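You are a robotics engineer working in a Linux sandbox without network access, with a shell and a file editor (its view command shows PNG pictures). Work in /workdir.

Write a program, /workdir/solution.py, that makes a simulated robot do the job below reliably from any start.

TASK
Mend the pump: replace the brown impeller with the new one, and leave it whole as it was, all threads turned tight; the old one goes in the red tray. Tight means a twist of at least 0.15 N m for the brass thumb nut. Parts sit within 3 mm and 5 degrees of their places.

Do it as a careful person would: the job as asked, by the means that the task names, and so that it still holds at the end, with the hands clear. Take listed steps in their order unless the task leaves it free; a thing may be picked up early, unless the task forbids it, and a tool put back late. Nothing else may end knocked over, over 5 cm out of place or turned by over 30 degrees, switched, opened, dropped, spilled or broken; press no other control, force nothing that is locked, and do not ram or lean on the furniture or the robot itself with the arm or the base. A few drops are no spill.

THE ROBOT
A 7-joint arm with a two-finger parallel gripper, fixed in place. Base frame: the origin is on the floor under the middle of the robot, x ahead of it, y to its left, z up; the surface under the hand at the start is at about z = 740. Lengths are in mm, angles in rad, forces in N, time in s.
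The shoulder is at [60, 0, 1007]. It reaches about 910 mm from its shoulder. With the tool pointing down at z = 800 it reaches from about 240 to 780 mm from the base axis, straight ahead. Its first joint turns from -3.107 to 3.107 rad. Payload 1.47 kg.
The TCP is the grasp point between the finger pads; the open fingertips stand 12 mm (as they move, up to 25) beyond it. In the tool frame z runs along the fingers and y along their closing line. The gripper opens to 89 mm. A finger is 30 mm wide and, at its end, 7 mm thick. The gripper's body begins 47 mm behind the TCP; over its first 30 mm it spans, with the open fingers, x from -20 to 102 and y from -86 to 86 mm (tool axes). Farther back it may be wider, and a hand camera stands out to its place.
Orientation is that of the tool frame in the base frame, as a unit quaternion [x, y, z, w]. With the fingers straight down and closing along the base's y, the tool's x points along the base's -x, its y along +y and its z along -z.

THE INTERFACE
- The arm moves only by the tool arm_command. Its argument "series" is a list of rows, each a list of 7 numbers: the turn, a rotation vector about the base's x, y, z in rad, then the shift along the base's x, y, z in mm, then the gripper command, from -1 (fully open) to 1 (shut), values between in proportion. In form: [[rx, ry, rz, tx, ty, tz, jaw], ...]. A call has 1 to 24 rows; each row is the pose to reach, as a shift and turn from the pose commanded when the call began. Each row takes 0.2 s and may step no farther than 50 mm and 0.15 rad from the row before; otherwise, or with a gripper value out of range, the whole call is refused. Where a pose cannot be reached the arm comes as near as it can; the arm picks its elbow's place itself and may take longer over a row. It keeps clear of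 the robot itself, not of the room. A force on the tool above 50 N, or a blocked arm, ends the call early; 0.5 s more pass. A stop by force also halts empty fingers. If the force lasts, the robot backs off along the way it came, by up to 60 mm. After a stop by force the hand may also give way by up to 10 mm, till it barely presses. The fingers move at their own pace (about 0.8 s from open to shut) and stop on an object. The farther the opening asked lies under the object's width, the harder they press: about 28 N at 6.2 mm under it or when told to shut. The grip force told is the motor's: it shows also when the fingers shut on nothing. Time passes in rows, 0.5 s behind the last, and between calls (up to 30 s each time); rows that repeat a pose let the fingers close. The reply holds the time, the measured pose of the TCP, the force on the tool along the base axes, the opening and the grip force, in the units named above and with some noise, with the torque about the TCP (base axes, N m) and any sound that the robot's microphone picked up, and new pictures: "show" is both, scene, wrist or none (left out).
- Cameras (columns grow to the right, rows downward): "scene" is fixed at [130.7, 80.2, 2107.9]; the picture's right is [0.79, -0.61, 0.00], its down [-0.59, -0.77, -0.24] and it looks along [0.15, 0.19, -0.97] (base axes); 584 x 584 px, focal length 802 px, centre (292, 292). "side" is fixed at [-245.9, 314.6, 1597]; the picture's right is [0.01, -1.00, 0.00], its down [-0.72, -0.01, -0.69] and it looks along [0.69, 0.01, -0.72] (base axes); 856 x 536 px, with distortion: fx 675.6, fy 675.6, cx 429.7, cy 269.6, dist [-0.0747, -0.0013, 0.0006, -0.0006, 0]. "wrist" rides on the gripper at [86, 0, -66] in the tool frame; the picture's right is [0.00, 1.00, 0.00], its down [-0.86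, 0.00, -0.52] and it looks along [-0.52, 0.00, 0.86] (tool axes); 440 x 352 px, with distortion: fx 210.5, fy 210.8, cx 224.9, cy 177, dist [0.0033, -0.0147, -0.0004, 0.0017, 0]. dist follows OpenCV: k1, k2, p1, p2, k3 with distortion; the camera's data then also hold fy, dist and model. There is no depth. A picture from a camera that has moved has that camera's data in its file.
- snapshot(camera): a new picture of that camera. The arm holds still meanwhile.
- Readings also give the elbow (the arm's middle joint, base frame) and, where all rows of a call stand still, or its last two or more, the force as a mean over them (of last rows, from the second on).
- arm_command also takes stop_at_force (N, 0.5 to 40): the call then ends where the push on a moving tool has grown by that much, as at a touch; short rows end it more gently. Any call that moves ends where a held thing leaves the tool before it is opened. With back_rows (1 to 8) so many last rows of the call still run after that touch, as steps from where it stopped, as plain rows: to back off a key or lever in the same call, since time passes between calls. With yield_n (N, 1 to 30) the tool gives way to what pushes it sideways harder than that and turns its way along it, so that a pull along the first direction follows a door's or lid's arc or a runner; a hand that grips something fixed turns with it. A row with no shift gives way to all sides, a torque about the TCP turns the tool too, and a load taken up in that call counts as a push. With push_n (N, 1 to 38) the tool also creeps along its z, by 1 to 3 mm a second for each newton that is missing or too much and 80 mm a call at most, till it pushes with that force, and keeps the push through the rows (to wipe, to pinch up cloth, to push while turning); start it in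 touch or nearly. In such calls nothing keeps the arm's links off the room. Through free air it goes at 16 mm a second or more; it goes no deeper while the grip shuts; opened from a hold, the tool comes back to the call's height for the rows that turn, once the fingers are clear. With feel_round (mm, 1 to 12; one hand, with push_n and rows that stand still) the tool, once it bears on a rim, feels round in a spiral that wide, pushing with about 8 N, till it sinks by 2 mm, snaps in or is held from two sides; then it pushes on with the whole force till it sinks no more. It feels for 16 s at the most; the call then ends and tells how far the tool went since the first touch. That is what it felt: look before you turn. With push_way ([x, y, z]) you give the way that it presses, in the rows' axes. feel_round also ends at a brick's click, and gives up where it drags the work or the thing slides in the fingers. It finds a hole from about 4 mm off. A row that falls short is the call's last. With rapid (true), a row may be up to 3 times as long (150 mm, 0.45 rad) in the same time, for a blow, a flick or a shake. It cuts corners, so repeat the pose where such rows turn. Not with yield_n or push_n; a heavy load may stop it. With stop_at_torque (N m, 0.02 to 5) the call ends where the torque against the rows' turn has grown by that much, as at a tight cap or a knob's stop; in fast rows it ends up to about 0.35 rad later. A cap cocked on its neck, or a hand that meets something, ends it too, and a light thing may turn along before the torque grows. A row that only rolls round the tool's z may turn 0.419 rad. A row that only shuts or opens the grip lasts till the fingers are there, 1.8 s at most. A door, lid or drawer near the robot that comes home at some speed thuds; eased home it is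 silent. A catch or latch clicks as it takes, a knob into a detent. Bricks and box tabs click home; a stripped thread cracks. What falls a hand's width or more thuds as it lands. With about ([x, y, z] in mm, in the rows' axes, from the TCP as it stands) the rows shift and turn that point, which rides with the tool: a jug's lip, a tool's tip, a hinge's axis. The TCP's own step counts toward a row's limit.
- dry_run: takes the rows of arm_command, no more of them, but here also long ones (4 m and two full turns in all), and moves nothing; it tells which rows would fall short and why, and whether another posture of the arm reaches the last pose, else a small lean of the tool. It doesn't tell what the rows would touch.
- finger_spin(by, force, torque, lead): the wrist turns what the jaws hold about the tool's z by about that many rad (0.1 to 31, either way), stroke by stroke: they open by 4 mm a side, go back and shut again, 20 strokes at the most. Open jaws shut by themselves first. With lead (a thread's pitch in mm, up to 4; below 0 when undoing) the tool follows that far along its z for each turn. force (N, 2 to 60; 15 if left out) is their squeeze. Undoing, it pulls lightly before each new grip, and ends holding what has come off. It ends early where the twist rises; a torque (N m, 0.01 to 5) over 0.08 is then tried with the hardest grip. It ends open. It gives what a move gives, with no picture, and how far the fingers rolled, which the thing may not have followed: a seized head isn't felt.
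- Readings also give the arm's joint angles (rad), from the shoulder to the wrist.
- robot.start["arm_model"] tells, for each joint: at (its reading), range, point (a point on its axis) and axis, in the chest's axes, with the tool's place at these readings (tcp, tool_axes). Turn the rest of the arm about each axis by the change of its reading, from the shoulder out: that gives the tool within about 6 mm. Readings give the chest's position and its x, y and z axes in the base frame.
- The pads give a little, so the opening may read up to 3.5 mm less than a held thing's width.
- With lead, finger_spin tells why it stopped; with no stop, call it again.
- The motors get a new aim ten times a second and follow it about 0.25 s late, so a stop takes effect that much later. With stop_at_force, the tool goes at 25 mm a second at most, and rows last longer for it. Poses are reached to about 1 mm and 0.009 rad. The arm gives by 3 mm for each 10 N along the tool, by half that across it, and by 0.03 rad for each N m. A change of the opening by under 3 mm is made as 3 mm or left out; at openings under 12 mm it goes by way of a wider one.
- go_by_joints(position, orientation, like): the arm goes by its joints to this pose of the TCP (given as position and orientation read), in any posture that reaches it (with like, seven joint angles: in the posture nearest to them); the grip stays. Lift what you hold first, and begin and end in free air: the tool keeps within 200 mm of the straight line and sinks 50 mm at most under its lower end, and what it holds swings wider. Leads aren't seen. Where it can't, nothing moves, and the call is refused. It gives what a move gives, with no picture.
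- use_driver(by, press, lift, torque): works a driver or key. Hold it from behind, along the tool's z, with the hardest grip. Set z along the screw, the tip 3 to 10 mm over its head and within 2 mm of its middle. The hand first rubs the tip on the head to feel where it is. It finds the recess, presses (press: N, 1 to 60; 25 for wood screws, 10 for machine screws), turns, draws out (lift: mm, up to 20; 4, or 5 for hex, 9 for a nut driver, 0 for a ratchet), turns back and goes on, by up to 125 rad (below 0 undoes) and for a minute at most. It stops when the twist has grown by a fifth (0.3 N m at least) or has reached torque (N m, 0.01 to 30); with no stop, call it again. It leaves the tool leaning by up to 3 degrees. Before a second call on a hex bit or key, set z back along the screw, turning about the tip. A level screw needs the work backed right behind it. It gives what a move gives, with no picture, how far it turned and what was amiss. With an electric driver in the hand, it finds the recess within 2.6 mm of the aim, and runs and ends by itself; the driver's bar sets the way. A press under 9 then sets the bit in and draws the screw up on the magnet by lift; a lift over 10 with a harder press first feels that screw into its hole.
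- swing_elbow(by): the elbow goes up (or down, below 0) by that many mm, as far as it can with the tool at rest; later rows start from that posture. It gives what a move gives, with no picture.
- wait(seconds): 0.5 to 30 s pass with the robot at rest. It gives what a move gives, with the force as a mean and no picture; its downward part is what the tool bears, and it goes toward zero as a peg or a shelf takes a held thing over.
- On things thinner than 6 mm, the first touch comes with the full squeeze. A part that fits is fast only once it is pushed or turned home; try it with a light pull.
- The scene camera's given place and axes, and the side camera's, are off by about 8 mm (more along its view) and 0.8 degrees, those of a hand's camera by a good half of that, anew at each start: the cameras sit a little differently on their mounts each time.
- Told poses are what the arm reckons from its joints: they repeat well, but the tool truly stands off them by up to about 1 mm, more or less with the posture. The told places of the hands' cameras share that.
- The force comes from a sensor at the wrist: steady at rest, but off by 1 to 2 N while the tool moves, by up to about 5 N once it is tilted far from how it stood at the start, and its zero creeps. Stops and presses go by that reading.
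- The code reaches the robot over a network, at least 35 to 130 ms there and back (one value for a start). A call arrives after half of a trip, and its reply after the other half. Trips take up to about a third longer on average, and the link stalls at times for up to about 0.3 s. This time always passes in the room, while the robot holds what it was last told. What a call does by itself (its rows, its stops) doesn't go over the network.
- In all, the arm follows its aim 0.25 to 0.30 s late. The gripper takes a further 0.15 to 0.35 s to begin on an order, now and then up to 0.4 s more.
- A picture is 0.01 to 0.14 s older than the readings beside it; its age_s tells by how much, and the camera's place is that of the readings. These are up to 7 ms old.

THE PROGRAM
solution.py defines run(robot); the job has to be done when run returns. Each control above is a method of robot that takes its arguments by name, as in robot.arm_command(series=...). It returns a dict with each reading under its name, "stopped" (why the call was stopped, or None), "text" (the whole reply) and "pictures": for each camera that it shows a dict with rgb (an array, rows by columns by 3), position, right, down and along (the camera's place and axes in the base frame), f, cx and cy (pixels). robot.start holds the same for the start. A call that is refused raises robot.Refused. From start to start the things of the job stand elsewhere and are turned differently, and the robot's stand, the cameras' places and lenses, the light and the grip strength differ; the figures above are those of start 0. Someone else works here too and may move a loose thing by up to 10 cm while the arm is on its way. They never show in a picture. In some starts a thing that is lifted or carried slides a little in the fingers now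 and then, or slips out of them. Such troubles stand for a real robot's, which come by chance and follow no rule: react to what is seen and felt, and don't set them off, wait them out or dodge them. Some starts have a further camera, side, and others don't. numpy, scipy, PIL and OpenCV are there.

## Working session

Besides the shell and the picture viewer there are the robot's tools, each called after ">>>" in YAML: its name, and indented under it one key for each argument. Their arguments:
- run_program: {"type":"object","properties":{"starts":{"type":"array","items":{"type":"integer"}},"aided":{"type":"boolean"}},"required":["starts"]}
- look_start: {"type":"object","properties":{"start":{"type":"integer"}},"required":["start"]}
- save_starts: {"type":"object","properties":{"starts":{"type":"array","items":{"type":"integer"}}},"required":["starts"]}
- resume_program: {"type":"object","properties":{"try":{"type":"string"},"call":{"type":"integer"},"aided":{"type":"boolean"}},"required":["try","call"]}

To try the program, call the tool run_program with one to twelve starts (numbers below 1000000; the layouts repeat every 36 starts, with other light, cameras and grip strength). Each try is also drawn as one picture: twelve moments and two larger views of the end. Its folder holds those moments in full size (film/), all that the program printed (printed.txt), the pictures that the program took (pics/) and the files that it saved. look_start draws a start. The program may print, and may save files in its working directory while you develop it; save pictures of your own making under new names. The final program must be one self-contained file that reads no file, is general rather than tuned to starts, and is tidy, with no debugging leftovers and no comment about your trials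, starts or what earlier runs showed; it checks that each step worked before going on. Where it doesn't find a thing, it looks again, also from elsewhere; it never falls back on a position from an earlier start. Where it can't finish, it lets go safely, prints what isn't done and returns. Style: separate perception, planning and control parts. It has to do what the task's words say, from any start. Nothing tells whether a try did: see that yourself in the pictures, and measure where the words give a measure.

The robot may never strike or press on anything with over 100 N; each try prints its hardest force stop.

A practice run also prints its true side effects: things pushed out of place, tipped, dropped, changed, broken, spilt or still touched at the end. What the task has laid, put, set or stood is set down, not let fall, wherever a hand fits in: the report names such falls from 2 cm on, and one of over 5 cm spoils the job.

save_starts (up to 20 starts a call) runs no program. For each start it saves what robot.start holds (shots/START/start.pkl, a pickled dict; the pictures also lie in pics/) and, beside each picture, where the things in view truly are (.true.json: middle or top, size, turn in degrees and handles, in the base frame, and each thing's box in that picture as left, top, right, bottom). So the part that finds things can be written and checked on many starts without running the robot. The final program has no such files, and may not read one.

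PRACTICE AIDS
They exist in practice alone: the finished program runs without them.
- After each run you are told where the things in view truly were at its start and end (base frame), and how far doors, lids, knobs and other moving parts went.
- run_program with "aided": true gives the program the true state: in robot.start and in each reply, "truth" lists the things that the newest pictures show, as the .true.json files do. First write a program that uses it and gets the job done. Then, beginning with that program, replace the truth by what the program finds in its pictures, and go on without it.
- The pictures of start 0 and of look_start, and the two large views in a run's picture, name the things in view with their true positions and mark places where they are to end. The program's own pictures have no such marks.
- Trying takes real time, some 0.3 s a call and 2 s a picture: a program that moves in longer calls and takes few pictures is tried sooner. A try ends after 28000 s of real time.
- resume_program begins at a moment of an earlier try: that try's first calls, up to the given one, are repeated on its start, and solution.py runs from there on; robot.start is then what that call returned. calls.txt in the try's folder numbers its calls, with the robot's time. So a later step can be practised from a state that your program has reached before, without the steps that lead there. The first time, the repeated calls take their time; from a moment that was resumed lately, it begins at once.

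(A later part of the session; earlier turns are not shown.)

>>> run_program:
  starts: [150,151,152,153,154,155,156,157]
  aided: true

```text
start 150: the program ran to its end; ended at 2239 s after 721 calls; force stops 0; side effects: none; picture: runs/046_start150/film.png
truly, at the start (base frame, mm): grey pump cover middle [322.0, 605.0, 878.0], turned -45.0 degrees; new impeller middle [372.0, 421.0, 761.0], turned 148.0 degrees; brass thumb nut middle [282.0, 644.0, 878.0], turned -45.0 degrees; brass thumb nut middle [361.0, 565.0, 878.0], turned -45.0 degrees; black strainer middle [322.0, 605.0, 887.0], turned -45.0 degrees; pump scrap top [491.0, 520.0, 750.0], turned -45.0 degrees
truly, at the end (base frame, mm): grey pump cover middle [557.0, 365.0, 752.0], turned 35.0 degrees; new impeller middle [372.0, 421.0, 761.0], turned 148.0 degrees; brass thumb nut middle [686.0, 233.0, 747.0], turned -111.0 degrees; brass thumb nut middle [410.0, 472.0, 753.0], turned 133.0 degrees; black strainer middle [542.0, 272.0, 756.0], turned -4.0 degrees; brown impeller middle [333.0, 595.0, 881.0], turned -41.0 degrees; pump scrap top [491.0, 520.0, 750.0], turned -45.0 degrees; blue cooler pump middle [328.0, 611.0, 814.0], turned -46.0 degrees; grey tray middle [350.0, 576.0, 747.0], turned -45.0 degrees; red tray middle [491.0, 520.0, 755.0], turned -45.0 degrees; pump leaflet middle [595.0, 781.0, 873.0], turned -45.0 degrees
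While trying to take off the strainer: DROP [-98. -64. 172.] 0.0.
While trying to take off the second nut: DROP [-81. -29. 189.] 0.3.
While trying to put the brown impeller in the red tray: DROP [ 29.   0. 200.] -0.3.
While trying to put the brown impeller in the red tray: the brown impeller is not where it was.
While trying to put the brown impeller in the red tray: the brown impeller is not where it was.
While trying to put the brown impeller in the red tray: the brown impeller is not where it was.
While trying to put the brown impeller in the red tray: the hand met something on its way.
While trying to put the brown impeller in the red tray: the brown impeller is not where it was.
While trying to put the brown impeller in the red tray: the brown impeller is not where it was.
While trying to put the brown impeller in the red tray: the brown impeller is not where it was.
While trying to put the brown impeller in the red tray: the brown impeller is not where it was.
While trying to put the brown impeller in the red tray: the brown impeller is not where it was.
While trying to put the brown impeller in the red tray: the brown impeller is not where it was.
While trying to put the brown impeller in the red tray: the brown impeller is not where it was.
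While trying to put the brown impeller in the red tray: the brown impeller is not to be seen.
While trying to put the brown impeller in the red tray: the brown impeller is not where it was.
While trying to put the brown impeller in the red tray: the fingers closed to 0.0 mm, not on the part.
While trying to put the brown impeller in the red tray: the brown impeller is not where it was.
Not done: put the brown impeller in the red tray; press on the new impeller; put on the cover; screw on the second nut; screw on the first nut; put the pump back in its place; press on the strainer; see that the brown impeller is in the red tray

start 151: the program ran to its end; ended at 2389 s after 910 calls; force stops 0; side effects: none; picture: runs/046_start151/film.png
truly, at the start (base frame, mm): grey pump cover middle [286.0, 640.0, 878.0], turned -45.0 degrees; new impeller middle [385.0, 450.0, 761.0], turned -89.0 degrees; brass thumb nut middle [247.0, 680.0, 878.0], turned -45.0 degrees; brass thumb nut middle [326.0, 600.0, 878.0], turned -45.0 degrees; black strainer middle [286.0, 640.0, 887.0], turned -45.0 degrees; pump scrap top [456.0, 555.0, 750.0], turned -45.0 degrees
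truly, at the end (base frame, mm): grey pump cover middle [285.0, 626.0, 878.0], turned -44.0 degrees; new impeller middle [285.0, 626.0, 866.0], turned -44.0 degrees; brass thumb nut middle [356.0, 809.0, 747.0], turned 86.0 degrees; brass thumb nut middle [575.0, 319.0, 747.0], turned 180.0 degrees; black strainer middle [539.0, 452.0, 756.0], turned -130.0 degrees; brown impeller middle [456.0, 553.0, 765.0], turned -45.0 degrees; pump scrap top [456.0, 555.0, 750.0], turned -45.0 degrees; blue cooler pump middle [291.0, 632.0, 814.0], turned -45.0 degrees; grey tray middle [315.0, 612.0, 747.0], turned -45.0 degrees; red tray middle [456.0, 555.0, 755.0], turned -45.0 degrees; pump leaflet middle [534.0, 816.0, 873.0], turned -41.0 degrees
While trying to take off the first nut: DROP [103. -43. 159.] -0.5.
While trying to take off the first nut: the fingers met something on their way to the thumb nut.
While trying to take off the first nut: the part slipped out of the fingers.
While trying to take off the first nut: the part slipped out of the fingers.
While trying to put the brown impeller in the red tray: DROP [ 97.  10. 200.] 0.1.
While trying to press on the new impeller: DROP [129. -34. 130.] -0.2.
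While trying to screw on the second nut: DROP [-56.   0. 189.] 0.4.
While trying to screw on the second nut: the thumb nut is not where it was.
While trying to screw on the second nut: the thumb nut is not where it was.
While trying to screw on the second nut: the thumb nut is not to be seen.
While trying to screw on the second nut: the fingers closed to 0.0 mm, not on the part.
While trying to screw on the second nut: the fingers closed to 0.0 mm, not on the part.
While trying to screw on the second nut: the fingers closed to 0.0 mm, not on the part.
While trying to screw on the second nut: the thumb nut is not where it was.
While trying to screw on the second nut: the thumb nut is not where it was.
While trying to screw on the second nut: the thumb nut is not to be seen.
While trying to screw on the second nut: the fingers closed to 0.0 mm, not on the part.
While trying to screw on the second nut: the thumb nut is not where it was.
While trying to screw on the second nut: the thumb nut is not where it was.
While trying to screw on the second nut: the thumb nut is not to be seen.
While trying to screw on the second nut: the arm fell short of a pose.
While trying to screw on the second nut: the arm fell short of a pose.
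Not done: screw on the second nut; screw on the first nut; put the pump back in its place; press on the strainer; see that the brown impeller is in the red tray

start 152: the program ran to its end; ended at 2363 s after 710 calls; force stops 0; side effects: none; picture: runs/046_start152/film.png
truly, at the start (base frame, mm): grey pump cover middle [392.0, 463.0, 878.0], turned -45.0 degrees; new impeller middle [484.0, 240.0, 761.0], turned 37.0 degrees; brass thumb nut middle [353.0, 503.0, 878.0], turned -45.0 degrees; brass thumb nut middle [432.0, 424.0, 878.0], turned -45.0 degrees; black strainer middle [392.0, 463.0, 887.0], turned -45.0 degrees; pump scrap top [562.0, 378.0, 750.0], turned -45.0 degrees
truly, at the end (base frame, mm): grey pump cover middle [396.0, 469.0, 878.0], turned -45.0 degrees; new impeller middle [397.0, 469.0, 866.0], turned 135.0 degrees; brass thumb nut middle [357.0, 509.0, 878.0], turned 121.0 degrees; brass thumb nut middle [437.0, 430.0, 878.0], turned 163.0 degrees; black strainer middle [396.0, 469.0, 887.0], turned 65.0 degrees; brown impeller middle [564.0, 377.0, 765.0], turned -105.0 degrees; pump scrap top [564.0, 379.0, 750.0], turned -46.0 degrees; red tray middle [564.0, 379.0, 755.0], turned -46.0 degrees; blue cooler pump middle [403.0, 476.0, 814.0], turned -45.0 degrees; grey tray middle [421.0, 436.0, 747.0], turned -45.0 degrees; pump leaflet middle [640.0, 635.0, 873.0], turned -50.0 degrees
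While trying to take off the first nut: DROP [ 94. -12. 189.] -0.5.
While trying to take off the first nut: the fingers met something on their way to the thumb nut.
While trying to put the brown impeller in the red tray: DROP [ 97.   0. 200.] 0.4.
While trying to press on the new impeller: DROP [ 27. -13. 199.] 0.4.
While trying to press on the strainer: DROP [117.  -3. 192.] -0.4.

start 153: the program ran to its end; ended at 2565 s after 783 calls; force stops 0; side effects: none; picture: runs/046_start153/film.png
truly, at the start (base frame, mm): grey pump cover middle [286.0, 569.0, 878.0], turned -45.0 degrees; new impeller middle [331.0, 375.0, 761.0], turned -138.0 degrees; brass thumb nut middle [247.0, 609.0, 878.0], turned -45.0 degrees; brass thumb nut middle [326.0, 530.0, 878.0], turned -45.0 degrees; black strainer middle [286.0, 569.0, 887.0], turned -45.0 degrees; pump scrap top [424.0, 472.0, 750.0], turned -45.0 degrees; blue cooler pump middle [293.0, 576.0, 814.0], turned -45.0 degrees
truly, at the end (base frame, mm): grey pump cover middle [286.0, 574.0, 878.0], turned -45.0 degrees; new impeller middle [285.0, 573.0, 866.0], turned -165.0 degrees; brass thumb nut middle [246.0, 613.0, 878.0], turned -17.0 degrees; brass thumb nut middle [325.0, 534.0, 878.0], turned -88.0 degrees; black strainer middle [286.0, 574.0, 887.0], turned 31.0 degrees; brown impeller middle [424.0, 474.0, 765.0], turned -105.0 degrees; pump scrap top [424.0, 472.0, 750.0], turned -45.0 degrees; red tray middle [424.0, 472.0, 755.0], turned -45.0 degrees; blue cooler pump middle [292.0, 580.0, 814.0], turned -45.0 degrees; grey tray middle [315.0, 542.0, 747.0], turned -45.0 degrees; pump leaflet middle [551.0, 766.0, 873.0], turned -46.0 degrees
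While trying to take off the strainer: DROP [-49. -32. 202.] 0.3.
While trying to take off the first nut: DROP [101. -19. 188.] -0.3.
While trying to take off the second nut: DROP [-114.  -29.  159.] 0.1.
While trying to take off the second nut: the fingers met something on their way to the thumb nut.
While trying to put the brown impeller in the red tray: DROP [ 47.  -9. 199.] 0.4.
While trying to put the brown impeller in the red tray: the brown impeller is not where it was.
While trying to put the brown impeller in the red tray: the brown impeller is not where it was.

start 154: the program ran to its end; ended at 2233 s after 638 calls; force stops 0; side effects: none; picture: runs/046_start154/film.png
truly, at the start (base frame, mm): grey pump cover middle [357.0, 499.0, 878.0], turned -45.0 degrees; new impeller middle [438.0, 274.0, 761.0], turned 99.0 degrees; brass thumb nut middle [317.0, 538.0, 878.0], turned -45.0 degrees; brass thumb nut middle [397.0, 459.0, 878.0], turned -45.0 degrees; black strainer middle [357.0, 499.0, 887.0], turned -45.0 degrees; pump scrap top [527.0, 414.0, 750.0], turned -45.0 degrees; blue cooler pump middle [363.0, 505.0, 814.0], turned -45.0 degrees; red tray middle [527.0, 414.0, 755.0], turned -45.0 degrees; grey tray middle [385.0, 470.0, 747.0], turned -45.0 degrees
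truly, at the end (base frame, mm): grey pump cover middle [360.0, 501.0, 878.0], turned -45.0 degrees; new impeller middle [360.0, 501.0, 866.0], turned -45.0 degrees; brass thumb nut middle [320.0, 541.0, 878.0], turned 120.0 degrees; brass thumb nut middle [400.0, 462.0, 878.0], turned 118.0 degrees; black strainer middle [360.0, 501.0, 887.0], turned 59.0 degrees; brown impeller middle [527.0, 414.0, 765.0], turned 15.0 degrees; pump scrap top [527.0, 414.0, 750.0], turned -45.0 degrees; red tray middle [527.0, 414.0, 755.0], turned -45.0 degrees; blue cooler pump middle [366.0, 507.0, 814.0], turned -45.0 degrees; grey tray middle [386.0, 471.0, 747.0], turned -45.0 degrees; pump leaflet middle [591.0, 661.0, 873.0], turned -41.0 degrees
While trying to take off the strainer: DROP [ 68.  -0. 203.] 0.4.
While trying to put the brown impeller in the red tray: DROP [124.  -1. 197.] 0.4.
While trying to press on the new impeller: DROP [ 98. -47. 199.] -0.4.
While trying to press on the new impeller: the new impeller does not come up.

start 155: the program ran to its end; ended at 2357 s after 793 calls; force stops 0; side effects: pump worn was dropped, not set down; picture: runs/046_start155/film.png
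truly, at the start (base frame, mm): grey pump cover middle [216.0, 569.0, 878.0], turned -45.0 degrees; new impeller middle [107.0, 660.0, 761.0], turned -169.0 degrees; brass thumb nut middle [176.0, 609.0, 878.0], turned -45.0 degrees; brass thumb nut middle [255.0, 530.0, 878.0], turned -45.0 degrees; black strainer middle [216.0, 569.0, 887.0], turned -45.0 degrees; pump scrap top [385.0, 484.0, 750.0], turned -45.0 degrees; blue cooler pump middle [222.0, 576.0, 814.0], turned -45.0 degrees
truly, at the end (base frame, mm): grey pump cover middle [-34.0, 675.0, 752.0], turned 35.0 degrees; new impeller middle [108.0, 660.0, 761.0], turned -169.0 degrees; brass thumb nut middle [63.0, 613.0, 753.0], turned 153.0 degrees; brass thumb nut middle [487.0, 326.0, 747.0], turned 17.0 degrees; black strainer middle [251.0, 406.0, 762.0], turned 35.0 degrees; brown impeller middle [280.0, 497.0, 772.0], turned -45.0 degrees; pump scrap top [388.0, 487.0, 750.0], turned -44.0 degrees; red tray middle [388.0, 487.0, 755.0], turned -44.0 degrees; pump leaflet middle [475.0, 732.0, 873.0], turned -46.0 degrees; grey tray middle [244.0, 541.0, 747.0], turned -45.0 degrees; blue cooler pump middle [222.0, 580.0, 814.0], turned -47.0 degrees
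While trying to take off the first nut: DROP [115. -13. 169.] 0.3.
While trying to take off the first nut: the fingers met something on their way to the thumb nut.
While trying to put the brown impeller in the red tray: DROP [ 95.   3. 200.] -0.3.
While trying to put the brown impeller in the red tray: the brown impeller is not where it was.
While trying to put the brown impeller in the red tray: the brown impeller is not where it was.
While trying to put the brown impeller in the red tray: the brown impeller is not where it was.
While trying to put the brown impeller in the red tray: the brown impeller is not where it was.
While trying to put the brown impeller in the red tray: the brown impeller is not where it was.
While trying to put the brown impeller in the red tray: the brown impeller is not where it was.
While trying to put the brown impeller in the red tray: the brown impeller is not where it was.
While trying to put the brown impeller in the red tray: the fingers closed to 0.0 mm, not on the part.
While trying to put the brown impeller in the red tray: the brown impeller is not where it was.
While trying to put the brown impeller in the red tray: the brown impeller is not where it was.
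While trying to put the brown impeller in the red tray: the brown impeller is not where it was.
While trying to put the brown impeller in the red tray: the brown impeller is not where it was.
While trying to put the brown impeller in the red tray: the brown impeller is not where it was.
While trying to put the brown impeller in the red tray: the brown impeller is not where it was.
While trying to put the brown impeller in the red tray: the brown impeller is not where it was.
Not done: put the brown impeller in the red tray; press on the new impeller; put on the cover; screw on the second nut; screw on the first nut; put the pump back in its place; press on the strainer; see that the brown impeller is in the red tray

start 156: the program ran to its end; ended at 3551 s after 1098 calls; force stops 0; side effects: none; picture: runs/046_start156/film.png
truly, at the start (base frame, mm): grey pump cover middle [322.0, 605.0, 878.0], turned -45.0 degrees; new impeller middle [407.0, 370.0, 761.0], turned 108.0 degrees; brass thumb nut middle [282.0, 644.0, 878.0], turned -45.0 degrees; brass thumb nut middle [361.0, 565.0, 878.0], turned -45.0 degrees; black strainer middle [322.0, 605.0, 887.0], turned -45.0 degrees; pump scrap top [491.0, 520.0, 750.0], turned -45.0 degrees; blue cooler pump middle [328.0, 611.0, 814.0], turned -45.0 degrees; grey tray middle [350.0, 576.0, 747.0], turned -45.0 degrees; red tray middle [491.0, 520.0, 755.0], turned -45.0 degrees
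truly, at the end (base frame, mm): grey pump cover middle [325.0, 606.0, 878.0], turned -45.0 degrees; new impeller middle [324.0, 606.0, 866.0], turned -45.0 degrees; brass thumb nut middle [285.0, 646.0, 878.0], turned -60.0 degrees; brass thumb nut middle [364.0, 567.0, 878.0], turned 43.0 degrees; black strainer middle [325.0, 606.0, 887.0], turned -89.0 degrees; brown impeller middle [495.0, 521.0, 765.0], turned -105.0 degrees; pump scrap top [494.0, 521.0, 750.0], turned -46.0 degrees; red tray middle [494.0, 521.0, 755.0], turned -46.0 degrees; blue cooler pump middle [331.0, 612.0, 814.0], turned -45.0 degrees; grey tray middle [350.0, 577.0, 747.0], turned -45.0 degrees; pump leaflet middle [555.0, 786.0, 873.0], turned -48.0 degrees
While trying to take off the first nut: DROP [ 61.  -8. 189.] 0.4.
While trying to take off the second nut: DROP [-110.  -39.  159.] 0.1.
While trying to put the brown impeller in the red tray: DROP [124.   2. 197.] 0.5.
While trying to put the brown impeller in the red tray: the brown impeller is not where it was.
While trying to put the brown impeller in the red tray: the brown impeller is not where it was.
While trying to put the brown impeller in the red tray: the brown impeller is not where it was.
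While trying to put the brown impeller in the red tray: the hand met something on its way.
While trying to put the brown impeller in the red tray: the brown impeller is not where it was.
While trying to put the brown impeller in the red tray: the brown impeller is not where it was.
While trying to put the brown impeller in the red tray: the brown impeller is not where it was.
While trying to put the brown impeller in the red tray: the brown impeller is not where it was.
While trying to put the brown impeller in the red tray: the brown impeller is not where it was.
While trying to put the brown impeller in the red tray: the hand met something on its way.
While trying to put the brown impeller in the red tray: the brown impeller is not where it was.
While trying to put the brown impeller in the red tray: the brown impeller is not where it was.
While trying to put the brown impeller in the red tray: the brown impeller is not where it was.
While trying to put the brown impeller in the red tray: the brown impeller is not where it was.
While trying to press on the new impeller: DROP [  9.  -4. 200.] 0.4.
While trying to press on the strainer: DROP [115. -30. 192.] -0.3.

start 157: the program ran to its end; ended at 1999 s after 550 calls; force stops 0; side effects: none; picture: runs/046_start157/film.png
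truly, at the start (base frame, mm): grey pump cover middle [392.0, 534.0, 878.0], turned -45.0 degrees; new impeller middle [445.0, 384.0, 761.0], turned 118.0 degrees; brass thumb nut middle [353.0, 573.0, 878.0], turned -45.0 degrees; brass thumb nut middle [432.0, 494.0, 878.0], turned -45.0 degrees; black strainer middle [392.0, 534.0, 887.0], turned -45.0 degrees; pump scrap top [562.0, 449.0, 750.0], turned -45.0 degrees
truly, at the end (base frame, mm): grey pump cover middle [396.0, 532.0, 878.0], turned -45.0 degrees; new impeller middle [395.0, 531.0, 866.0], turned -45.0 degrees; brass thumb nut middle [356.0, 570.0, 878.0], turned 53.0 degrees; brass thumb nut middle [435.0, 492.0, 878.0], turned 120.0 degrees; black strainer middle [396.0, 532.0, 887.0], turned -145.0 degrees; brown impeller middle [563.0, 446.0, 765.0], turned -45.0 degrees; pump scrap top [563.0, 449.0, 750.0], turned -45.0 degrees; red tray middle [563.0, 449.0, 755.0], turned -45.0 degrees; blue cooler pump middle [402.0, 538.0, 814.0], turned -45.0 degrees; grey tray middle [421.0, 506.0, 747.0], turned -45.0 degrees; pump leaflet middle [632.0, 735.0, 873.0], turned -51.0 degrees
While trying to press on the new impeller: DROP [ 27. -12. 199.] 0.4.
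While trying to screw on the second nut: DROP [-85. -14. 189.] 0.4.
While trying to screw on the second nut: the fingers closed to 28.1 mm, not on the part.
While trying to press on the strainer: DROP [100.   1. 193.] -0.2.
```

```bash
cd /workdir && ls && ls dev && wc -l src/*.py && cat dev/build.sh && ls tries 2>/dev/null | tail -20
```

```text
dev
pics
runs
shots
solution.py
src
src_018
src_023
src_026
src_028
src_030
src_035
src_038
src_045
start0
tools_list.py
build.sh
ck.py
cols.pkl
cp.py
crop.py
e1.py
e10.py
e11.py
e12.py
e2.py
e3.py
e4.py
e5.py
e6.py
e7.py
e8.py
e9.py
ed.py
ed1.py
ev.sh
ev2.sh
f.sh
fh.py
final_039.py
g1.py
g2.py
gm.py
gv.py
h1.py
harness.py
lib0.py
mh.py
mh2.py
mont.py
pic.py
pk.py
pr.sh
pv.py
q1.py
q2.py
q3.py
r1.py
r2.py
r3.py
s1.py
s10.py
s2.py
s3.py
s4.py
s5.py
s6.py
s7.py
s8.py
s9.py
sc.sh
show.py
slides.py
slips.py
sol.py
sum.sh
t.sh
t1.py
t2.py
t3.py
t4.py
t5.py
t6.py
t7.py
t8.py
t9.py
tr.sh
uv.py
v
vis0.py
x1.py
x5.npy
x_drop.py
x_slip.py
x_tight.py
x_top.py
  652 src/a_perception.py
  298 src/b_planning.py
  912 src/c_control.py
 1862 total
#!/bin/bash
# build.sh final | build.sh dev [stop_step] [resume_dir resume_step] ; EXTRA=file appends an experiment
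cd /workdir
cat src/a_perception.py src/b_planning.py src/c_control.py > dev/sol.py
if [ "$1" = final ]; then cp dev/sol.py solution.py; else
 R=None; [ -n "$3" ] && R="('$3',$4)"
 { cat dev/sol.py; [ -n "$EXTRA" ] && cat $EXTRA; echo; echo "_RESUME=$R; _STOP=${2:-99}"; cat dev/harness.py; } > solution.py
 [ -n "$3" ] && grep "== STEP $4 " runs/$3/trace.txt
fi
python3 -c "import ast;ast.parse(open('/workdir/solution.py').read())" && wc -l dev/sol.py
```

```bash
cd /workdir && cat src/a_perception.py
```

```text
"""Mend the pump: take it apart, swap the impeller and put it together again.

Lengths are in mm, angles in rad, forces in N. A pose is a 4 x 4 matrix. A thing's own
frame has its origin in the middle of its foot. The tool's `roll` is the compass
direction of its x axis, on which the hand camera sits.
"""
import itertools
import re

import cv2
import numpy as np
from scipy.ndimage import maximum_filter1d
from scipy.spatial import cKDTree
from scipy.spatial.transform import Rotation


# ======================================================================================
# Geometry and the shapes of the things
# ======================================================================================

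SHOULDER = np.array([60.0, 0.0, 1007.0])
ZENITH = np.array([0.0, 0.0, 1e4])


def pose(x=0.0, y=0.0, z=0.0, yaw=0.0):
    c, s = np.cos(yaw), np.sin(yaw)
    return np.array([[c, -s, 0, x], [s, c, 0, y], [0, 0, 1, z], [0, 0, 0, 1.0]])


def nudge(step):
    """The pose for a small step: three shifts, then a rotation vector."""
    out = pose(*step[:3])
    out[:3, :3] = Rotation.from_rotvec(step[3:]).as_matrix()
    return out


def pitch(angle):
    """The turn that tilts z toward x."""
    return nudge((0, 0, 0, 0, angle, 0))


def raised(frame, height):
    return pose(z=height) @ frame


def apply(frame, points):
    return np.asarray(points, float) @ frame[:3, :3].T + frame[:3, 3]


def yaw_of(frame):
    return np.arctan2(frame[1, 0], frame[0, 0])


def tilt_of(frame):
    return np.arccos(np.clip(frame[2, 2], -1, 1))


def wrap(angle, period=2 * np.pi):
    return (angle + period / 2) % period - period / 2


def apart(a, b):
    """Level distance between two poses."""
    return np.linalg.norm(a[:2, 3] - b[:2, 3])


def arc(x, y, z, r, n, start=0.0, end=2 * np.pi):
    """Edge samples on a level arc, as rows of point and tangent."""
    a = start + (end - start) * (np.arange(n) + 0.5) / n
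    return np.column_stack([x + r * np.cos(a), y + r * np.sin(a), z + 0 * a,
                            -np.sin(a), np.cos(a), 0 * a])


def line(a, b, n):
    a, b = np.array(a, float), np.array(b, float)
    t = (np.arange(n)[:, None] + 0.5) / n
    return np.hstack([a + t * (b - a), np.tile((b - a) / np.linalg.norm(b - a), (n, 1))])


def oblong(hx, hy, z, corner, n):
    """The straight sides of a level rectangle, less its corners."""
    sides = [line((corner - hx, s * hy, z), (hx - corner, s * hy, z), n) for s in (-1, 1)]
    ends = [line((s * hx, corner - hy, z), (s * hx, hy - corner, z), round(n * hy / hx))
            for s in (-1, 1)]
    return np.vstack(sides + ends)


def ears(root, tip, half, z):
    """The outline of two ears that stand out along x."""
    parts = [line((s * tip, 2 - half, z), (s * tip, half - 2, z), 5) for s in (-1, 1)]
    parts += [line((s * root, t * half, z), (s * (tip - 2), t * half, z), 6)
              for s in (-1, 1) for t in (-1, 1)]
    return np.vstack(parts)


def rims(*circles):
    """Edge samples on circles about z, each given by its radius and height."""
    return np.vstack([arc(0, 0, z, r, int(6 + 1.7 * r)) for r, z in circles])


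def cylinder(x, y, r, z0, z1):
    return 1, x, y, r, r, z0, z1


def block(x, y, hx, hy, z0, z1):
    return 0, x, y, hx, hy, z0, z1


def outline(frame, solids):
    """Points along the upper and lower edges of solids."""
    return apply(frame, np.vstack([
        (arc(0, 0, z, hx, 24) if is_round else oblong(hx, hy, z, 0, int(hx / 3) + 2))[:, :3]
        + (x, y, 0) for is_round, x, y, hx, hy, *ends in solids for z in ends]))


def hidden(points, eye, frame, solids):
    """Which points the solids, standing in `frame`, hide from the eye."""
    back = np.linalg.inv(frame)
    start = apply(back, points)[:, None]
    way = apply(back, eye) - start
    way = np.where(np.abs(way) < 1e-6, 1e-6, way)
    middle = np.column_stack([solids[:, 1:3], solids[:, 5:].mean(1)])
    half = np.column_stack([solids[:, 3:5], (solids[:, 6] - solids[:, 5]) / 2]) - 0.4
    t0, t1 = (middle - half - start) / way, (middle + half - start) / way
    enter = np.maximum(np.minimum(t0, t1).max(2), 1.5 / np.linalg.norm(way, axis=2))
    leave = np.minimum(np.maximum(t0, t1).min(2), 1)
    offset, flat = (start - middle)[..., :2], way[..., :2]
    nearest = np.clip(-(offset * flat).sum(2) / (flat ** 2).sum(2), enter, leave)
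    in_circle = np.linalg.norm(offset + nearest[..., None] * flat, axis=2) < half[:, 0]
    return ((enter < leave) & (in_circle | (solids[:, 0] == 0))).any(1)


class Shape:
    """Edges to fit, solids that hide and obstruct, and spots of known colour.

    `period` is the yaw after which the shape looks the same; 0 for a round one.
    """

    rest = pose()

    def __init__(self, edges, solids, spots, period):
        self.edges = np.vstack(edges)
        self.solids = np.array(solids, float)
        self.spots = [(colour, np.array(points, float)[:, :3]) for colour, points in spots]
        self.period = period
        self.height = outline(self.rest, self.solids)[:, 2].max()
        self.radius = np.linalg.norm(self.edges[:, :2], axis=1).max()

    def body(self, frame):
        """The pose of the solids when the shape stands at `frame`, and the solids."""
        return frame @ self.rest, self.solids

    def edges_from(self, eye):
        return self.edges

    def uncovered(self, points):
        return ~hidden(points, ZENITH, *self.body(pose()))

    def carrying(self, other, at):
        """This shape with another one fixed to it at the offset `at`."""
        x, y, z = at
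        return Shape([self.edges, other.edges + (x, y, z, 0, 0, 0)],
                     np.vstack([self.solids, other.solids + (0, x, y, 0, 0, z, z)]),
                     self.spots + [(c, points + at) for c, points in other.spots], self.period)


class Tipped(Shape):
    """An upright shape that has fallen over, toward x. `rest` is its pose on the ground."""

    def __init__(self, upright, edges, tilt):
        turn = pitch(tilt) @ pose(z=-upright.height / 2)
        self.rest = raised(turn, -outline(turn, upright.solids)[:, 2].min())
        self.solids, self.own_edges = upright.solids, edges
        self.drums = [(r, low, high) for is_round, _, _, r, _, low, high in self.solids if is_round]
        skin = np.vstack([arc(0, 0, z, share * r, 8)[:, :3] for r, low, high in self.drums
                          for z, share in ((low, 0.8), ((low + high) / 2, 1), (high, 0.8))])
        skin, edges = apply(self.rest, skin), self.edges_from(ZENITH)
        skin = skin[self.uncovered(skin - (0, 0, 0.1)) & ~self.uncovered(skin - (0, 0, 4))]
        super().__init__([edges[self.uncovered(edges[:, :3])]], self.solids,
                         [(upright.spots[0][0], skin)],
                         2 * np.pi if tilt < 3 else 0)

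    def edges_from(self, eye):
        """The edges, and the lines along which the round sides turn away from the eye."""
        x, y, _ = apply(np.linalg.inv(self.rest), eye)
        edges = [self.own_edges]
        for (r, low, high), side in itertools.product(self.drums, (-1, 1)):
            if np.hypot(x, y) > 1.2 * r:
                turn = pose(yaw=np.arctan2(y, x) + side * np.arccos(r / np.hypot(x, y)))
                edges.append(line(*apply(turn, [(r, 0, low), (r, 0, high)]), int(high - low) // 3))
        edges = np.vstack(edges)
        return np.hstack([apply(self.rest, edges[:, :3]), edges[:, 3:] @ self.rest[:3, :3].T])


def rests(upright, edges, *degrees):
    """The shapes of a part in all the ways that it can lie, the upright one first."""
    return [upright] + [Tipped(upright, edges, tilt) for tilt in np.radians(degrees)]


def impeller_shape(colour):
    turns = np.arange(6) * np.pi / 3
    vanes = [line(*apply(pose(yaw=a), [(11, side, 11), (25, side, 11)]), 4)
             for a in turns for side in (-1.2, 1.2)]
    return Shape([arc(0, 0, 3.3, 27.2, 42), arc(0, 0, 30, 7.9, 16)] + vanes,
                 [cylinder(0, 0, 27, 0, 3.3), cylinder(0, 0, 8, 3.3, 31)],
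                 [(colour, np.vstack([arc(0, 0, 4, 20, 9), arc(0, 0, 31, 3, 3)]))], np.pi / 3)


BASE, BASE_TOP = (85.0, 60.0), 13.0
RIM_Z, COVER_THICK, STUD_X, STUD_TOP = 120.0, 5.0, 56.0, 136.0

PUMP = Shape(
    [oblong(85.3, 60.2, 13.2, 4, 16), arc(0, 0, RIM_Z, 39.1, 40), arc(0, 0, RIM_Z, 31.7, 32),
     ears(43, 65.9, 9.9, RIM_Z)]
    + [arc(s * 73.3, t * 45.1, 18, 3.8, 6) for s in (-1, 1) for t in (-1, 1)],
    [block(0, 0, *BASE, 0, BASE_TOP), cylinder(0, 0, 44, BASE_TOP, 92),
     cylinder(0, 0, 39, 92, RIM_Z - 6), block(22, 55, 7, 30, 100, 114)]
    + [solid for s in (-1, 1) for solid in (block(s * 55, 0, 9, 42, BASE_TOP, 52),
                                            block(s * 49, 0, 17, 10, 110, RIM_Z),
                                            cylinder(s * STUD_X, 0, 3, RIM_Z, STUD_TOP))],
    [("wood", oblong(78, 54, 13, 0, 5)), ("blue", line((22, 48, 114), (22, 78, 114), 4)),
     ("blue", arc(0, 0, RIM_Z, 35.5, 8))],
    2 * np.pi)
COVER = Shape(
    [arc(0, 0, 5, 39, 44), arc(0, 0, 24, 16.6, 20), arc(0, 0, 24, 11.7, 20), ears(43, 67, 11, 5),
     arc(-STUD_X, 0, 5, 3.6, 8), arc(STUD_X, 0, 5, 3.6, 8)],
    [cylinder(0, 0, 39, 0, 5), block(0, 0, 67, 11, 0, 5), cylinder(0, 0, 17, 5, 24)],
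    [("grey", arc(0, 0, 5, 33, 10))], np.pi)
NUT = Shape([arc(0, 0, 15, 11.26, 28), arc(0, 0, 15, 2.75, 8), arc(0, 0, 5, 11.26, 20)],
            [cylinder(0, 0, 11.3, 5, 15), cylinder(0, 0, 7.4, 0, 5)],
            [("brass", np.vstack([arc(0, 0, 15, 7.5, 6), arc(0, 0, 6, 10, 6)]))], 0)
STRAINER = Shape([arc(0, 0, 31, 25.8, 48), arc(0, 0, 0.5, 25.8, 48)], [cylinder(0, 0, 26, 0, 32)],
                 [("black", arc(0, 0, 32, 18, 8))], 0)
OLD_IMPELLER, NEW_IMPELLER = impeller_shape("brown"), impeller_shape("white")
RED_TRAY = Shape(
    [oblong(64.8, 49.8, 17, 14, 14), oblong(57, 42, 3, 14, 8)],
    [block(0, 0, 65, 50, 0, 4)] + [block(s * 63, 0, 2, 50, 4, 18) for s in (-1, 1)]
    + [block(0, s * 48, 65, 2, 4, 18) for s in (-1, 1)],
    [("red", oblong(61, 46, 18, 6, 5)), ("not red", oblong(70, 55, 18, 6, 5))], np.pi)


NUT_RESTS = rests(NUT, rims((11.26, 15), (2.75, 15), (11.26, 5), (7.4, 0), (3.5, 0)), 52, 90, 180)
STRAINER_RESTS = rests(STRAINER, rims((25.8, 31), (25.8, 0.5), (18.5, 0)), 90, 150, 180)
OLD_RESTS, NEW_RESTS = (rests(shape, rims((27.2, 0), (2.5, 0), (7.9, 30)), 90, 131, 180)
                        for shape in (OLD_IMPELLER, NEW_IMPELLER))


def fingertip(gap):
    """How far the fingertips stand beyond the TCP at this opening."""
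    return float(np.interp(gap, (0, 23, 36, 52, 70, 89), (25, 25.1, 24.8, 22.9, 18.5, 12)))


def finger_solids(gap):
    """The fingers as solids in the tool's frame."""
    tip, inner = fingertip(gap), gap / 2
    return np.array([solid for s in (-1, 1) for solid in (
        block(0, s * (inner + 4), 16, 5, tip - 45, tip + 1),
        block(0, s * (inner + 10), 18, 10, tip - 55, tip - 18),
        block(0, s * (inner + 25), 18, 25, -70, tip - 42))])


# ======================================================================================
# Perception
# ======================================================================================

SURE, SEEN = 0.6, 0.42
NEAR_REACHES, FAR_REACHES = (5, 3, 2, 1.5), (16, 12, 8, 5, 3, 2, 1.5)
SLOPE_UNIT = np.float32(20)
SPAN = 600.0


def ramp(value, low, high):
    return np.clip((value - low) / (high - low), 0, 1)


def batches(rows, size=1500):
    return np.array_split(rows, len(rows) // size + 1)


def colour_layers(image, bright):
    """For each named colour, how well each pixel matches it (0 to 1)."""
    r, g, b = np.moveaxis(cv2.GaussianBlur(image, (0, 0), 1), 2, 0)
    total = r + g + b + 15
    light, yellow = (r + g + b) / (3 * bright), (g - b) / total
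    red, blue = (r - 2 * g + b) / total, (b - r) / total
    plain = ramp(np.abs(blue), 0.13, 0.09)
    warm = ramp(red, 0.1, 0.05) * ramp(-blue, 0.03, 0.07)
    return {"blue": ramp(blue, 0.1, 0.16), "red": ramp(red, 0.05, 0.11),
            "not red": ramp(red, 0.11, 0.05),
            "wood": warm * ramp(yellow, 0.025, 0.05),
            "brass": np.maximum(warm * ramp(yellow, 0.06, 0.12), 0.6 * ramp(light, 1.05, 1.15)),
            "brown": warm * ramp(yellow, 0.025, 0.05) * ramp(light, 0.9, 0.7),
            "black": plain * ramp(light, 0.65, 0.45), "white": plain * ramp(light, 0.35, 0.6),
            "grey": plain * ramp(light, 0.3, 0.45) * ramp(-blue, 0.05, 0.01)}


class View:
    """One picture with its camera.

    `mount` corrects the told place of the camera. `hand` lists the pose and solids of
    what rides in front of it: the fingers, then a part that they hold.
    """

    def __init__(self, picture, mount=None, hand=()):
        axes = np.column_stack([picture["right"], picture["down"], picture["along"]])
        self.told = pose(*picture["position"])
        self.told[:3, :3] = Rotation.from_matrix(axes).as_matrix()
        self.mount = pose() if mount is None else mount
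        self.focal = np.array([picture["f"], picture.get("fy", picture["f"])])
        self.centre = np.array([picture["cx"], picture["cy"]])
        self.lens = np.array(picture.get("dist", np.zeros(5)), float)
        self.hand = list(hand)
        image = cv2.GaussianBlur(np.asarray(picture["rgb"], np.float32), (0, 0), 0.7)
        bright = np.percentile(image.mean(2), 90)
        slope = [cv2.Sobel(image, -1, dx, 1 - dx, scale=25 / bright) for dx in (1, 0)]
        rough = np.sqrt(sum((cv2.GaussianBlur(s, (0, 0), 1) ** 2).sum(2) for s in slope))
        self.plain = cv2.erode((rough < 7).astype(np.uint8), np.ones((3, 3))) > 0
        self.dark = image.mean(2) < 0.25 * bright
        self.slope = [np.rint(SLOPE_UNIT * s).astype(np.int16) for s in slope]
        self.colours = {name: (255 * layer).astype(np.uint8)
                        for name, layer in colour_layers(image, bright).items()}

    @property
    def camera(self):
        return self.told @ self.mount

    def project(self, points, mount=None):
        camera = self.camera if mount is None else self.told @ mount
        local = (points - camera[:3, 3]) @ camera[:3, :3]
        depth = np.maximum(local[..., 2], 1.0)
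        x, y = (np.clip(local[..., i] / depth, -1.6, 1.6) for i in (0, 1))
        k1, k2, p1, p2, k3 = self.lens
        r2 = x * x + y * y
        swell = 1 + r2 * (k1 + r2 * (k2 + r2 * k3))
        return np.stack([x * swell + 2 * p1 * x * y + p2 * (r2 + 2 * x * x),
                         y * swell + 2 * p2 * x * y + p1 * (r2 + 2 * y * y)],
                        -1) * self.focal + self.centre

    def inside(self, pixels, border=3):
        high = np.array(self.plain.shape[::-1]) - 1 - border
        return ((pixels >= border) & (pixels <= high)).all(-1)

    def read(self, layer, pixels, *more):
        """The values of an image layer at these pixels, 0 outside the picture."""
        col = np.clip(np.rint(pixels[..., 0]), 0, layer.shape[1] - 1).astype(int)
        row = np.clip(np.rint(pixels[..., 1]), 0, layer.shape[0] - 1).astype(int)
        return layer[(row, col) + more] * self.inside(pixels, 0)
< truncated lines 348-354 >
...."""
        seen = self.inside(self.project(points))
        for frame, solids in [*others, *self.hand]:
            seen[seen] = ~hidden(points[seen], self.camera[:3, 3], frame, solids)
        return seen

    def overlooks(self, points):
        """Which points the camera looks down on steeply enough to judge them."""
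        way = self.camera[:3, 3] - points
        return np.linalg.norm(way, axis=-1) < 1.7 * way[..., 2]

    def normals(self, points, tangents):
        pixels = self.project(points)
        along = self.project(points + tangents) - pixels
        along /= np.linalg.norm(along, axis=-1, keepdims=True) + 1e-9
        return pixels, along[..., ::-1] * (-1, 1)

    def find_edges(self, pixels, normals, reach):
        """How far along each normal the best edge lies, and how strong it is."""
        if len(pixels) == 0:
            return np.zeros(0), np.zeros(0)
        steps = 0.5 * np.arange(-int(2 * reach) - 1, int(2 * reach) + 2)
        grid = (pixels[:, None] + steps[:, None] * normals[:, None]).astype(np.float32)
        gx, gy = (cv2.remap(s, grid, None, cv2.INTER_CUBIC) / SLOPE_UNIT for s in self.slope)
        nx, ny = normals[:, 0, None, None], normals[:, 1, None, None]
        across = np.linalg.norm(gx * nx + gy * ny, axis=2)
        clean = across - np.linalg.norm(gy * nx - gx * ny, axis=2)
        before, here, after = across[:, :-2], across[:, 1:-1], across[:, 2:]
        strength = np.maximum(clean[:, 1:-1], 0) * (here >= before) * (here >= after)
        best = (np.sqrt(strength) * np.exp(-0.5 * (steps[1:-1] / reach) ** 2)).argmax(1)
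        pick = np.arange(len(best)), best
        bend = np.minimum(before[pick] - 2 * here[pick] + after[pick], -1e-6)
        between = np.clip(0.25 * (before[pick] - after[pick]) / bend, -0.25, 0.25)
        return steps[best + 1] + between, strength[pick]

    def edge_layers(self, slack):
        """For each of eight directions, how clear an edge lies within `slack` pixels."""
        gx, gy = (s / SLOPE_UNIT for s in self.slope)
        xx, yy, xy = (gx * gx).sum(2), (gy * gy).sum(2), (gx * gy).sum(2)
        facing, strength = 0.5 * np.arctan2(2 * xy, xx - yy), ramp(np.sqrt(xx + yy), 3, 12)
        disc = cv2.getStructuringElement(cv2.MORPH_ELLIPSE, (2 * slack + 1,) * 2)
        return np.dstack([cv2.dilate((strength * np.cos(facing - k * np.pi / 8) ** 10)
                                     .astype(np.float32), disc) for k in range(8)])


class Sighting:
    """Where a shape was fitted, and how well the pictures bear that out (0 to 1)."""

    def __init__(self, shape, frame, hits, colour, shown):
        self.shape, self.frame, self.colour, self.shown = shape, frame, colour, shown
        self.edges = hits.sum() / max(len(hits), 1)
        self.score = self.edges * (0.4 + 0.6 * colour) * ramp(shown, 0.1, 0.3)
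        self.evidence = (self.score - 0.55) * len(hits)


def visible_edges(view, shape, frame, others):
    edges = shape.edges_from(apply(np.linalg.inv(frame), view.camera[:3, 3]))
    points = apply(frame, edges[:, :3])
    seen = view.shows(points, [shape.body(frame), *others])
    own = edges[seen]
    return (own[:, :3], *view.normals(points[seen], own[:, 3:] @ frame[:3, :3].T))


def judge(views, shape, frame, others):
    """How much of the shape's outline and colour the pictures show at this pose."""
    hits, tints = [], []
    for view in views:
        _, pixels, normals = visible_edges(view, shape, frame, others)
        offset, strength = view.find_edges(pixels, normals, 2)
        hits.append(ramp(np.abs(offset), 1.5, 0.8) * ramp(strength, 1, 4))
        for colour, spots in shape.spots:
            points = apply(frame, spots)
            points = points[view.shows(points, [shape.body(frame), *others])]
            if len(points):
                tints.append(view.tint(colour, points).mean())
    hits = np.concatenate(hits)
    return Sighting(shape, frame, hits, np.mean(tints or [0.0]),
                    len(hits) / (len(views) * len(shape.edges)))


def match_edges(view, shape, frame, others, reach):
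    """Pairs the shape's visible edge points with the edges that the picture shows."""
    own, pixels, normals = visible_edges(view, shape, frame, others)
    offset, strength = view.find_edges(pixels, normals, reach)
    return own, pixels + offset[:, None] * normals, normals, ramp(strength, 1, 12)


def adjust(x, place, views, matches, scale):
    """Robust least squares over x, which a unit prior holds near zero.

    `place(x)` gives the shape's pose and the cameras' mount (None: as the views have it).
    """
    def misfit(x):
        frame, mount = place(x)
        return np.concatenate([
            ((view.project(apply(frame, own), mount) - found) * normals).sum(1)
            for view, (own, found, normals, _) in zip(views, matches)])

    trust = np.concatenate([match[3] for match in matches]) / max(1.0, scale) ** 2
    for _ in range(5):
        error = misfit(x)
        slope = np.column_stack([(misfit(x + 1e-3 * e) - error) / 1e-3 for e in np.eye(len(x))])
        weighted = slope.T * trust / (1 + (error / scale) ** 2)
        x = x - np.linalg.solve(weighted @ slope + np.eye(len(x)), weighted @ error + x)
    return x


def fit(views, shape, frame, play, others=(), reaches=NEAR_REACHES, pivot=None):
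    """Moves a shape's edges onto those in the pictures.

    `play` tells how far each shift and turn is expected to be off, in the axes of
    `pivot` (the shape's own if left out); 0 holds it fixed. `reaches` tell, round by
    round, within how many pixels an edge is sought.
    """
    pivot = frame if pivot is None else pivot
    basis, rest = np.diag(play)[:, np.asarray(play) > 0], np.linalg.inv(pivot) @ frame

    def place(x):
        return pivot @ nudge(basis @ x) @ rest, None

    x = np.zeros(basis.shape[1])
    for reach in reaches:
        matches = [match_edges(view, shape, place(x)[0], others, reach) for view in views]
        x = adjust(x, place, views, matches, reach / 4)
    return judge(views, shape, place(x)[0], others)


def calibrate(views, shape, frames, height):
    """Fits the hand camera's mount and the pose of one upright shape at a known height.

    `frames` are the poses that fit each view alone. The views keep the new mount.
    """
    start = pose(*np.mean([frame[:2, 3] for frame in frames], 0), height, yaw_of(frames[0]))

    def place(x):
        return (start @ pose(20 * x[0], 20 * x[1], 0, 0.1 * x[2]),
                nudge(x[3:] * (6, 6, 6, 0.01, 0.01, 0.01)))

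    for view in views:
        view.mount = pose()
    x = np.zeros(9)
    matches = [match_edges(view, shape, frame, (), 2) for view, frame in zip(views, frames)]
    for scale in (20, 3, 1, 0.5, 0.4, 0.4):
        x = adjust(x, place, views, matches, scale)
        frame, mount = place(x)
        if scale <= 1:
            for view in views:
                view.mount = mount
            matches = [match_edges(view, shape, frame, (), 4 * scale) for view in views]
    return mount, min((judge([view], shape, frame, ()) for view in views), key=lambda s: s.edges)


def sliding(shape, shift=20.0, rise=0.0, turn=0.2):
    """The play of a thing that stands upright."""
    return np.array([shift, shift, rise, 0, 0, turn if shape.period else 0])


def refit(views, shape, frame, others):
    """Fits a shape in several views, allowing that it leans on something."""
    return fit(views, shape, frame, sliding(shape, rise=6) + (0, 0, 0, 0.05, 0.05, 0), others,
               (8, 5, 4, 3, 2, 1.5), raised(frame, shape.height / 2))


def search(view, shape, around, radius, allows=None, others=(), rise=0.0, keep=4):
    """Sightings of a shape on the level of a pose and within `radius` of it, the best first.

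    `allows` tells at which points it can be at all.
    """
    scale = view.focal[0] / np.linalg.norm(view.camera[:3, 3] - around[:3, 3])
    step = max(2.0, 2.5 / scale)
    axis = np.arange(-radius, radius + step, step)
    places = np.stack(np.meshgrid(axis, axis, [0.0]), -1).reshape(-1, 3)
    places = places[np.linalg.norm(places, axis=1) <= radius] + around[:3, 3]
    out = np.linalg.norm((places - SHOULDER)[:, :2], axis=1)
    places = places[(out > 280) & (out < 860) & view.overlooks(places)
                    & view.inside(view.project(places + (0, 0, shape.height / 3)), -10)]
    if allows is not None:
        places = places[allows(places)]
    if radius > 40:
        halo = arc(0, 0, 0, shape.radius + 5 + 5 / scale, 16)[:, :3]
        places = places[sum(view.read(view.plain, view.project(places + h)) for h in halo) > 2]
    edges = shape.edges[shape.uncovered(shape.edges[:, :3]) & (shape.edges[:, 2] > 1)]
    tints = [(colour, spots) for colour, spots in shape.spots if shape.uncovered(spots).any()]
    edges = edges[::max(1, len(edges) // 60)]
    span = np.linalg.norm(edges[:, :2], axis=1).mean()
    turns = max(1, int(np.ceil(shape.period * span / (2.5 * step))))
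    layers, found = view.edge_layers(2), []
    yaws = yaw_of(around) + wrap(np.arange(turns) * shape.period / turns, shape.period or 1)
    for yaw, likely in itertools.product(yaws, batches(np.arange(len(places)))):
        turn, tint = pose(yaw=yaw), np.zeros(len(places))
        for k, (colour, spots) in enumerate(tints):
            points = places[likely, None] + apply(turn, spots)
            tint[likely] += view.tint(colour, points).mean(1) / len(tints)
            likely = likely[tint[likely] > 0.3 * max(k, 1) / len(tints)]
        pixels, normals = view.normals(places[likely, None] + apply(turn, edges[:, :3]),
                                       apply(turn, edges[:, 3:]))
        facing = np.rint(np.arctan2(normals[..., 1], normals[..., 0]) * 8 / np.pi).astype(int) % 8
        score = view.read(layers, pixels, facing).mean(1) * (0.4 + 0.6 * tint[likely])
        found += [(score[k], *places[likely[k]], yaw) for k in np.argsort(-score)[:40]]
    starts = []
    for _, *place in sorted(found, reverse=True):
        start = pose(*place)
        if len(starts) < keep and all(apart(start, other) > 2.5 * step
                                      or abs(wrap(place[3] - yaw_of(other))) > 2
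                                      for other in starts):
            starts.append(start)
    return best_first(fit([view], shape, start, sliding(shape, rise=rise), others,
                          (4, 4, 3, 2, 1.5)) for start in starts)


def best_first(sightings):
    return sorted(sightings, key=lambda sighting: -sighting.score)


def locate(views, shape, around, radius, allows, others, fallen):
    """Sightings of a shape, each tested in all the views that ought to show it."""
    found = []
    for view in views:
        for seen in search(view, shape, around, radius, allows, others, rise=4):
            if seen.score > SEEN and all(apart(seen.frame, old.frame) > 6 or old.score < SURE
                                         for old in found):
                witnesses = [other for other in views if other is view
                             or other.overlooks(seen.frame[:3, 3])
                             and judge([other], shape, seen.frame, others).shown > 0.6]
                seen = fit(witnesses, shape, seen.frame, sliding(shape, rise=4), others)
                if fallen and len(witnesses) > 1:
                    seen = best_first([seen, refit(witnesses, shape, seen.frame, others)])[0]
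                seen.score *= 1.0 if len(witnesses) > 1 else 0.75
                found.append(seen)
    return best_first(seen for seen in found if seen.score > SEEN)


def tell_rest(views, shapes, around, others):
    """Sightings of a part in all the ways that it can lie, as the later views bear them out."""
    def tried(shape, start):
        return judge(views[1:], shape, refit(views, shape, start, others).frame, others)

    def rocked(seen, way):
        middle = pose(z=seen.shape.height / 2, yaw=way)
        return seen.frame @ middle @ raised(pitch(0.33), 3) @ np.linalg.inv(middle)

    found = [tried(shape, seen.frame @ pose(yaw=turn))
             for shape, view in itertools.product(shapes, views[:2])
             for seen in search(view, shape, around, 25, None, others, rise=4, keep=2)
             for turn in ((0, np.pi) if shape.period > 4 else (0,))]
    found.sort(key=lambda seen: -seen.score)
    if found and found[0].score < 0.7:
        found += [tried(seen.shape, rocked(seen, way)) for seen in found[:2] for way in range(6)]
    return found


class Ground:
    """A map of the plain, empty surface on the level of a pose.

    For each of the `points`, `room` holds the radius of such surface around it, and
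    `inland` how far it lies within the outer edge of all that surface.
    """

    def __init__(self, around, cell=4.0, span=SPAN):
        self.cell, self.axis = cell, np.arange(-span, span + cell, cell)
        grid = np.stack(np.meshgrid(self.axis, self.axis, [0.0]), -1)
        self.points = grid.reshape(-1, 3) + around[:3, 3]
        self.room = self.inland = np.zeros(len(self.points))

    def add(self, views, others):
        shown, marked = np.zeros(len(self.points)), np.zeros(len(self.points), bool)
        for view in views:
            for steep in batches(np.flatnonzero(view.overlooks(self.points))):
                seen = steep[view.shows(self.points[steep], others)]
                shown[seen] += 1
                marked[seen] |= view.read(~view.plain | view.dark, view.project(self.points[seen]))
        self.room = self._depth((shown >= 2) & ~marked | (self.room > 0))
        core = (self.room > 25) & (np.linalg.norm((self.points - SHOULDER)[:, :2], axis=1) > 340)
        if core.any():
            core = core.reshape(len(self.axis), -1).astype(np.uint8)
            hull = cv2.fillConvexPoly(core, cv2.convexHull(cv2.findNonZero(core)), 1)
            self.inland = 25 + self._depth(hull) - self._depth(1 - hull, beyond=1)

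    def _depth(self, mask, beyond=0):
        """How deep each point lies inside a region."""
        mask = np.pad(mask.reshape(len(self.axis), -1).astype(np.uint8), 1, constant_values=beyond)
        return self.cell * cv2.distanceTransform(mask, cv2.DIST_L2, 5)[1:-1, 1:-1].ravel()

    def spots(self, room, near, stride):
        """Some of the points with that much room and how far inland they lie, nearest first."""
        order = np.argsort(np.linalg.norm(self.points - near[:3, 3], axis=1))
        order = order[self.room[order] > room][::stride]
        return zip(self.points[order], self.inland[order])

    def cells(self, points):
        steps = np.rint((points - self.points[0])[:, :2] / self.cell).astype(int)
        return np.clip(steps, 0, len(self.axis) - 1) @ (1, len(self.axis))

    def room_at(self, points):
        return self.room[self.cells(points)]

    def forbid(self, frame, radius):
        away = np.linalg.norm((self.points - frame[:3, 3])[:, :2], axis=1)
        self.room = np.minimum(self.room, np.maximum(away - radius, 0))
```

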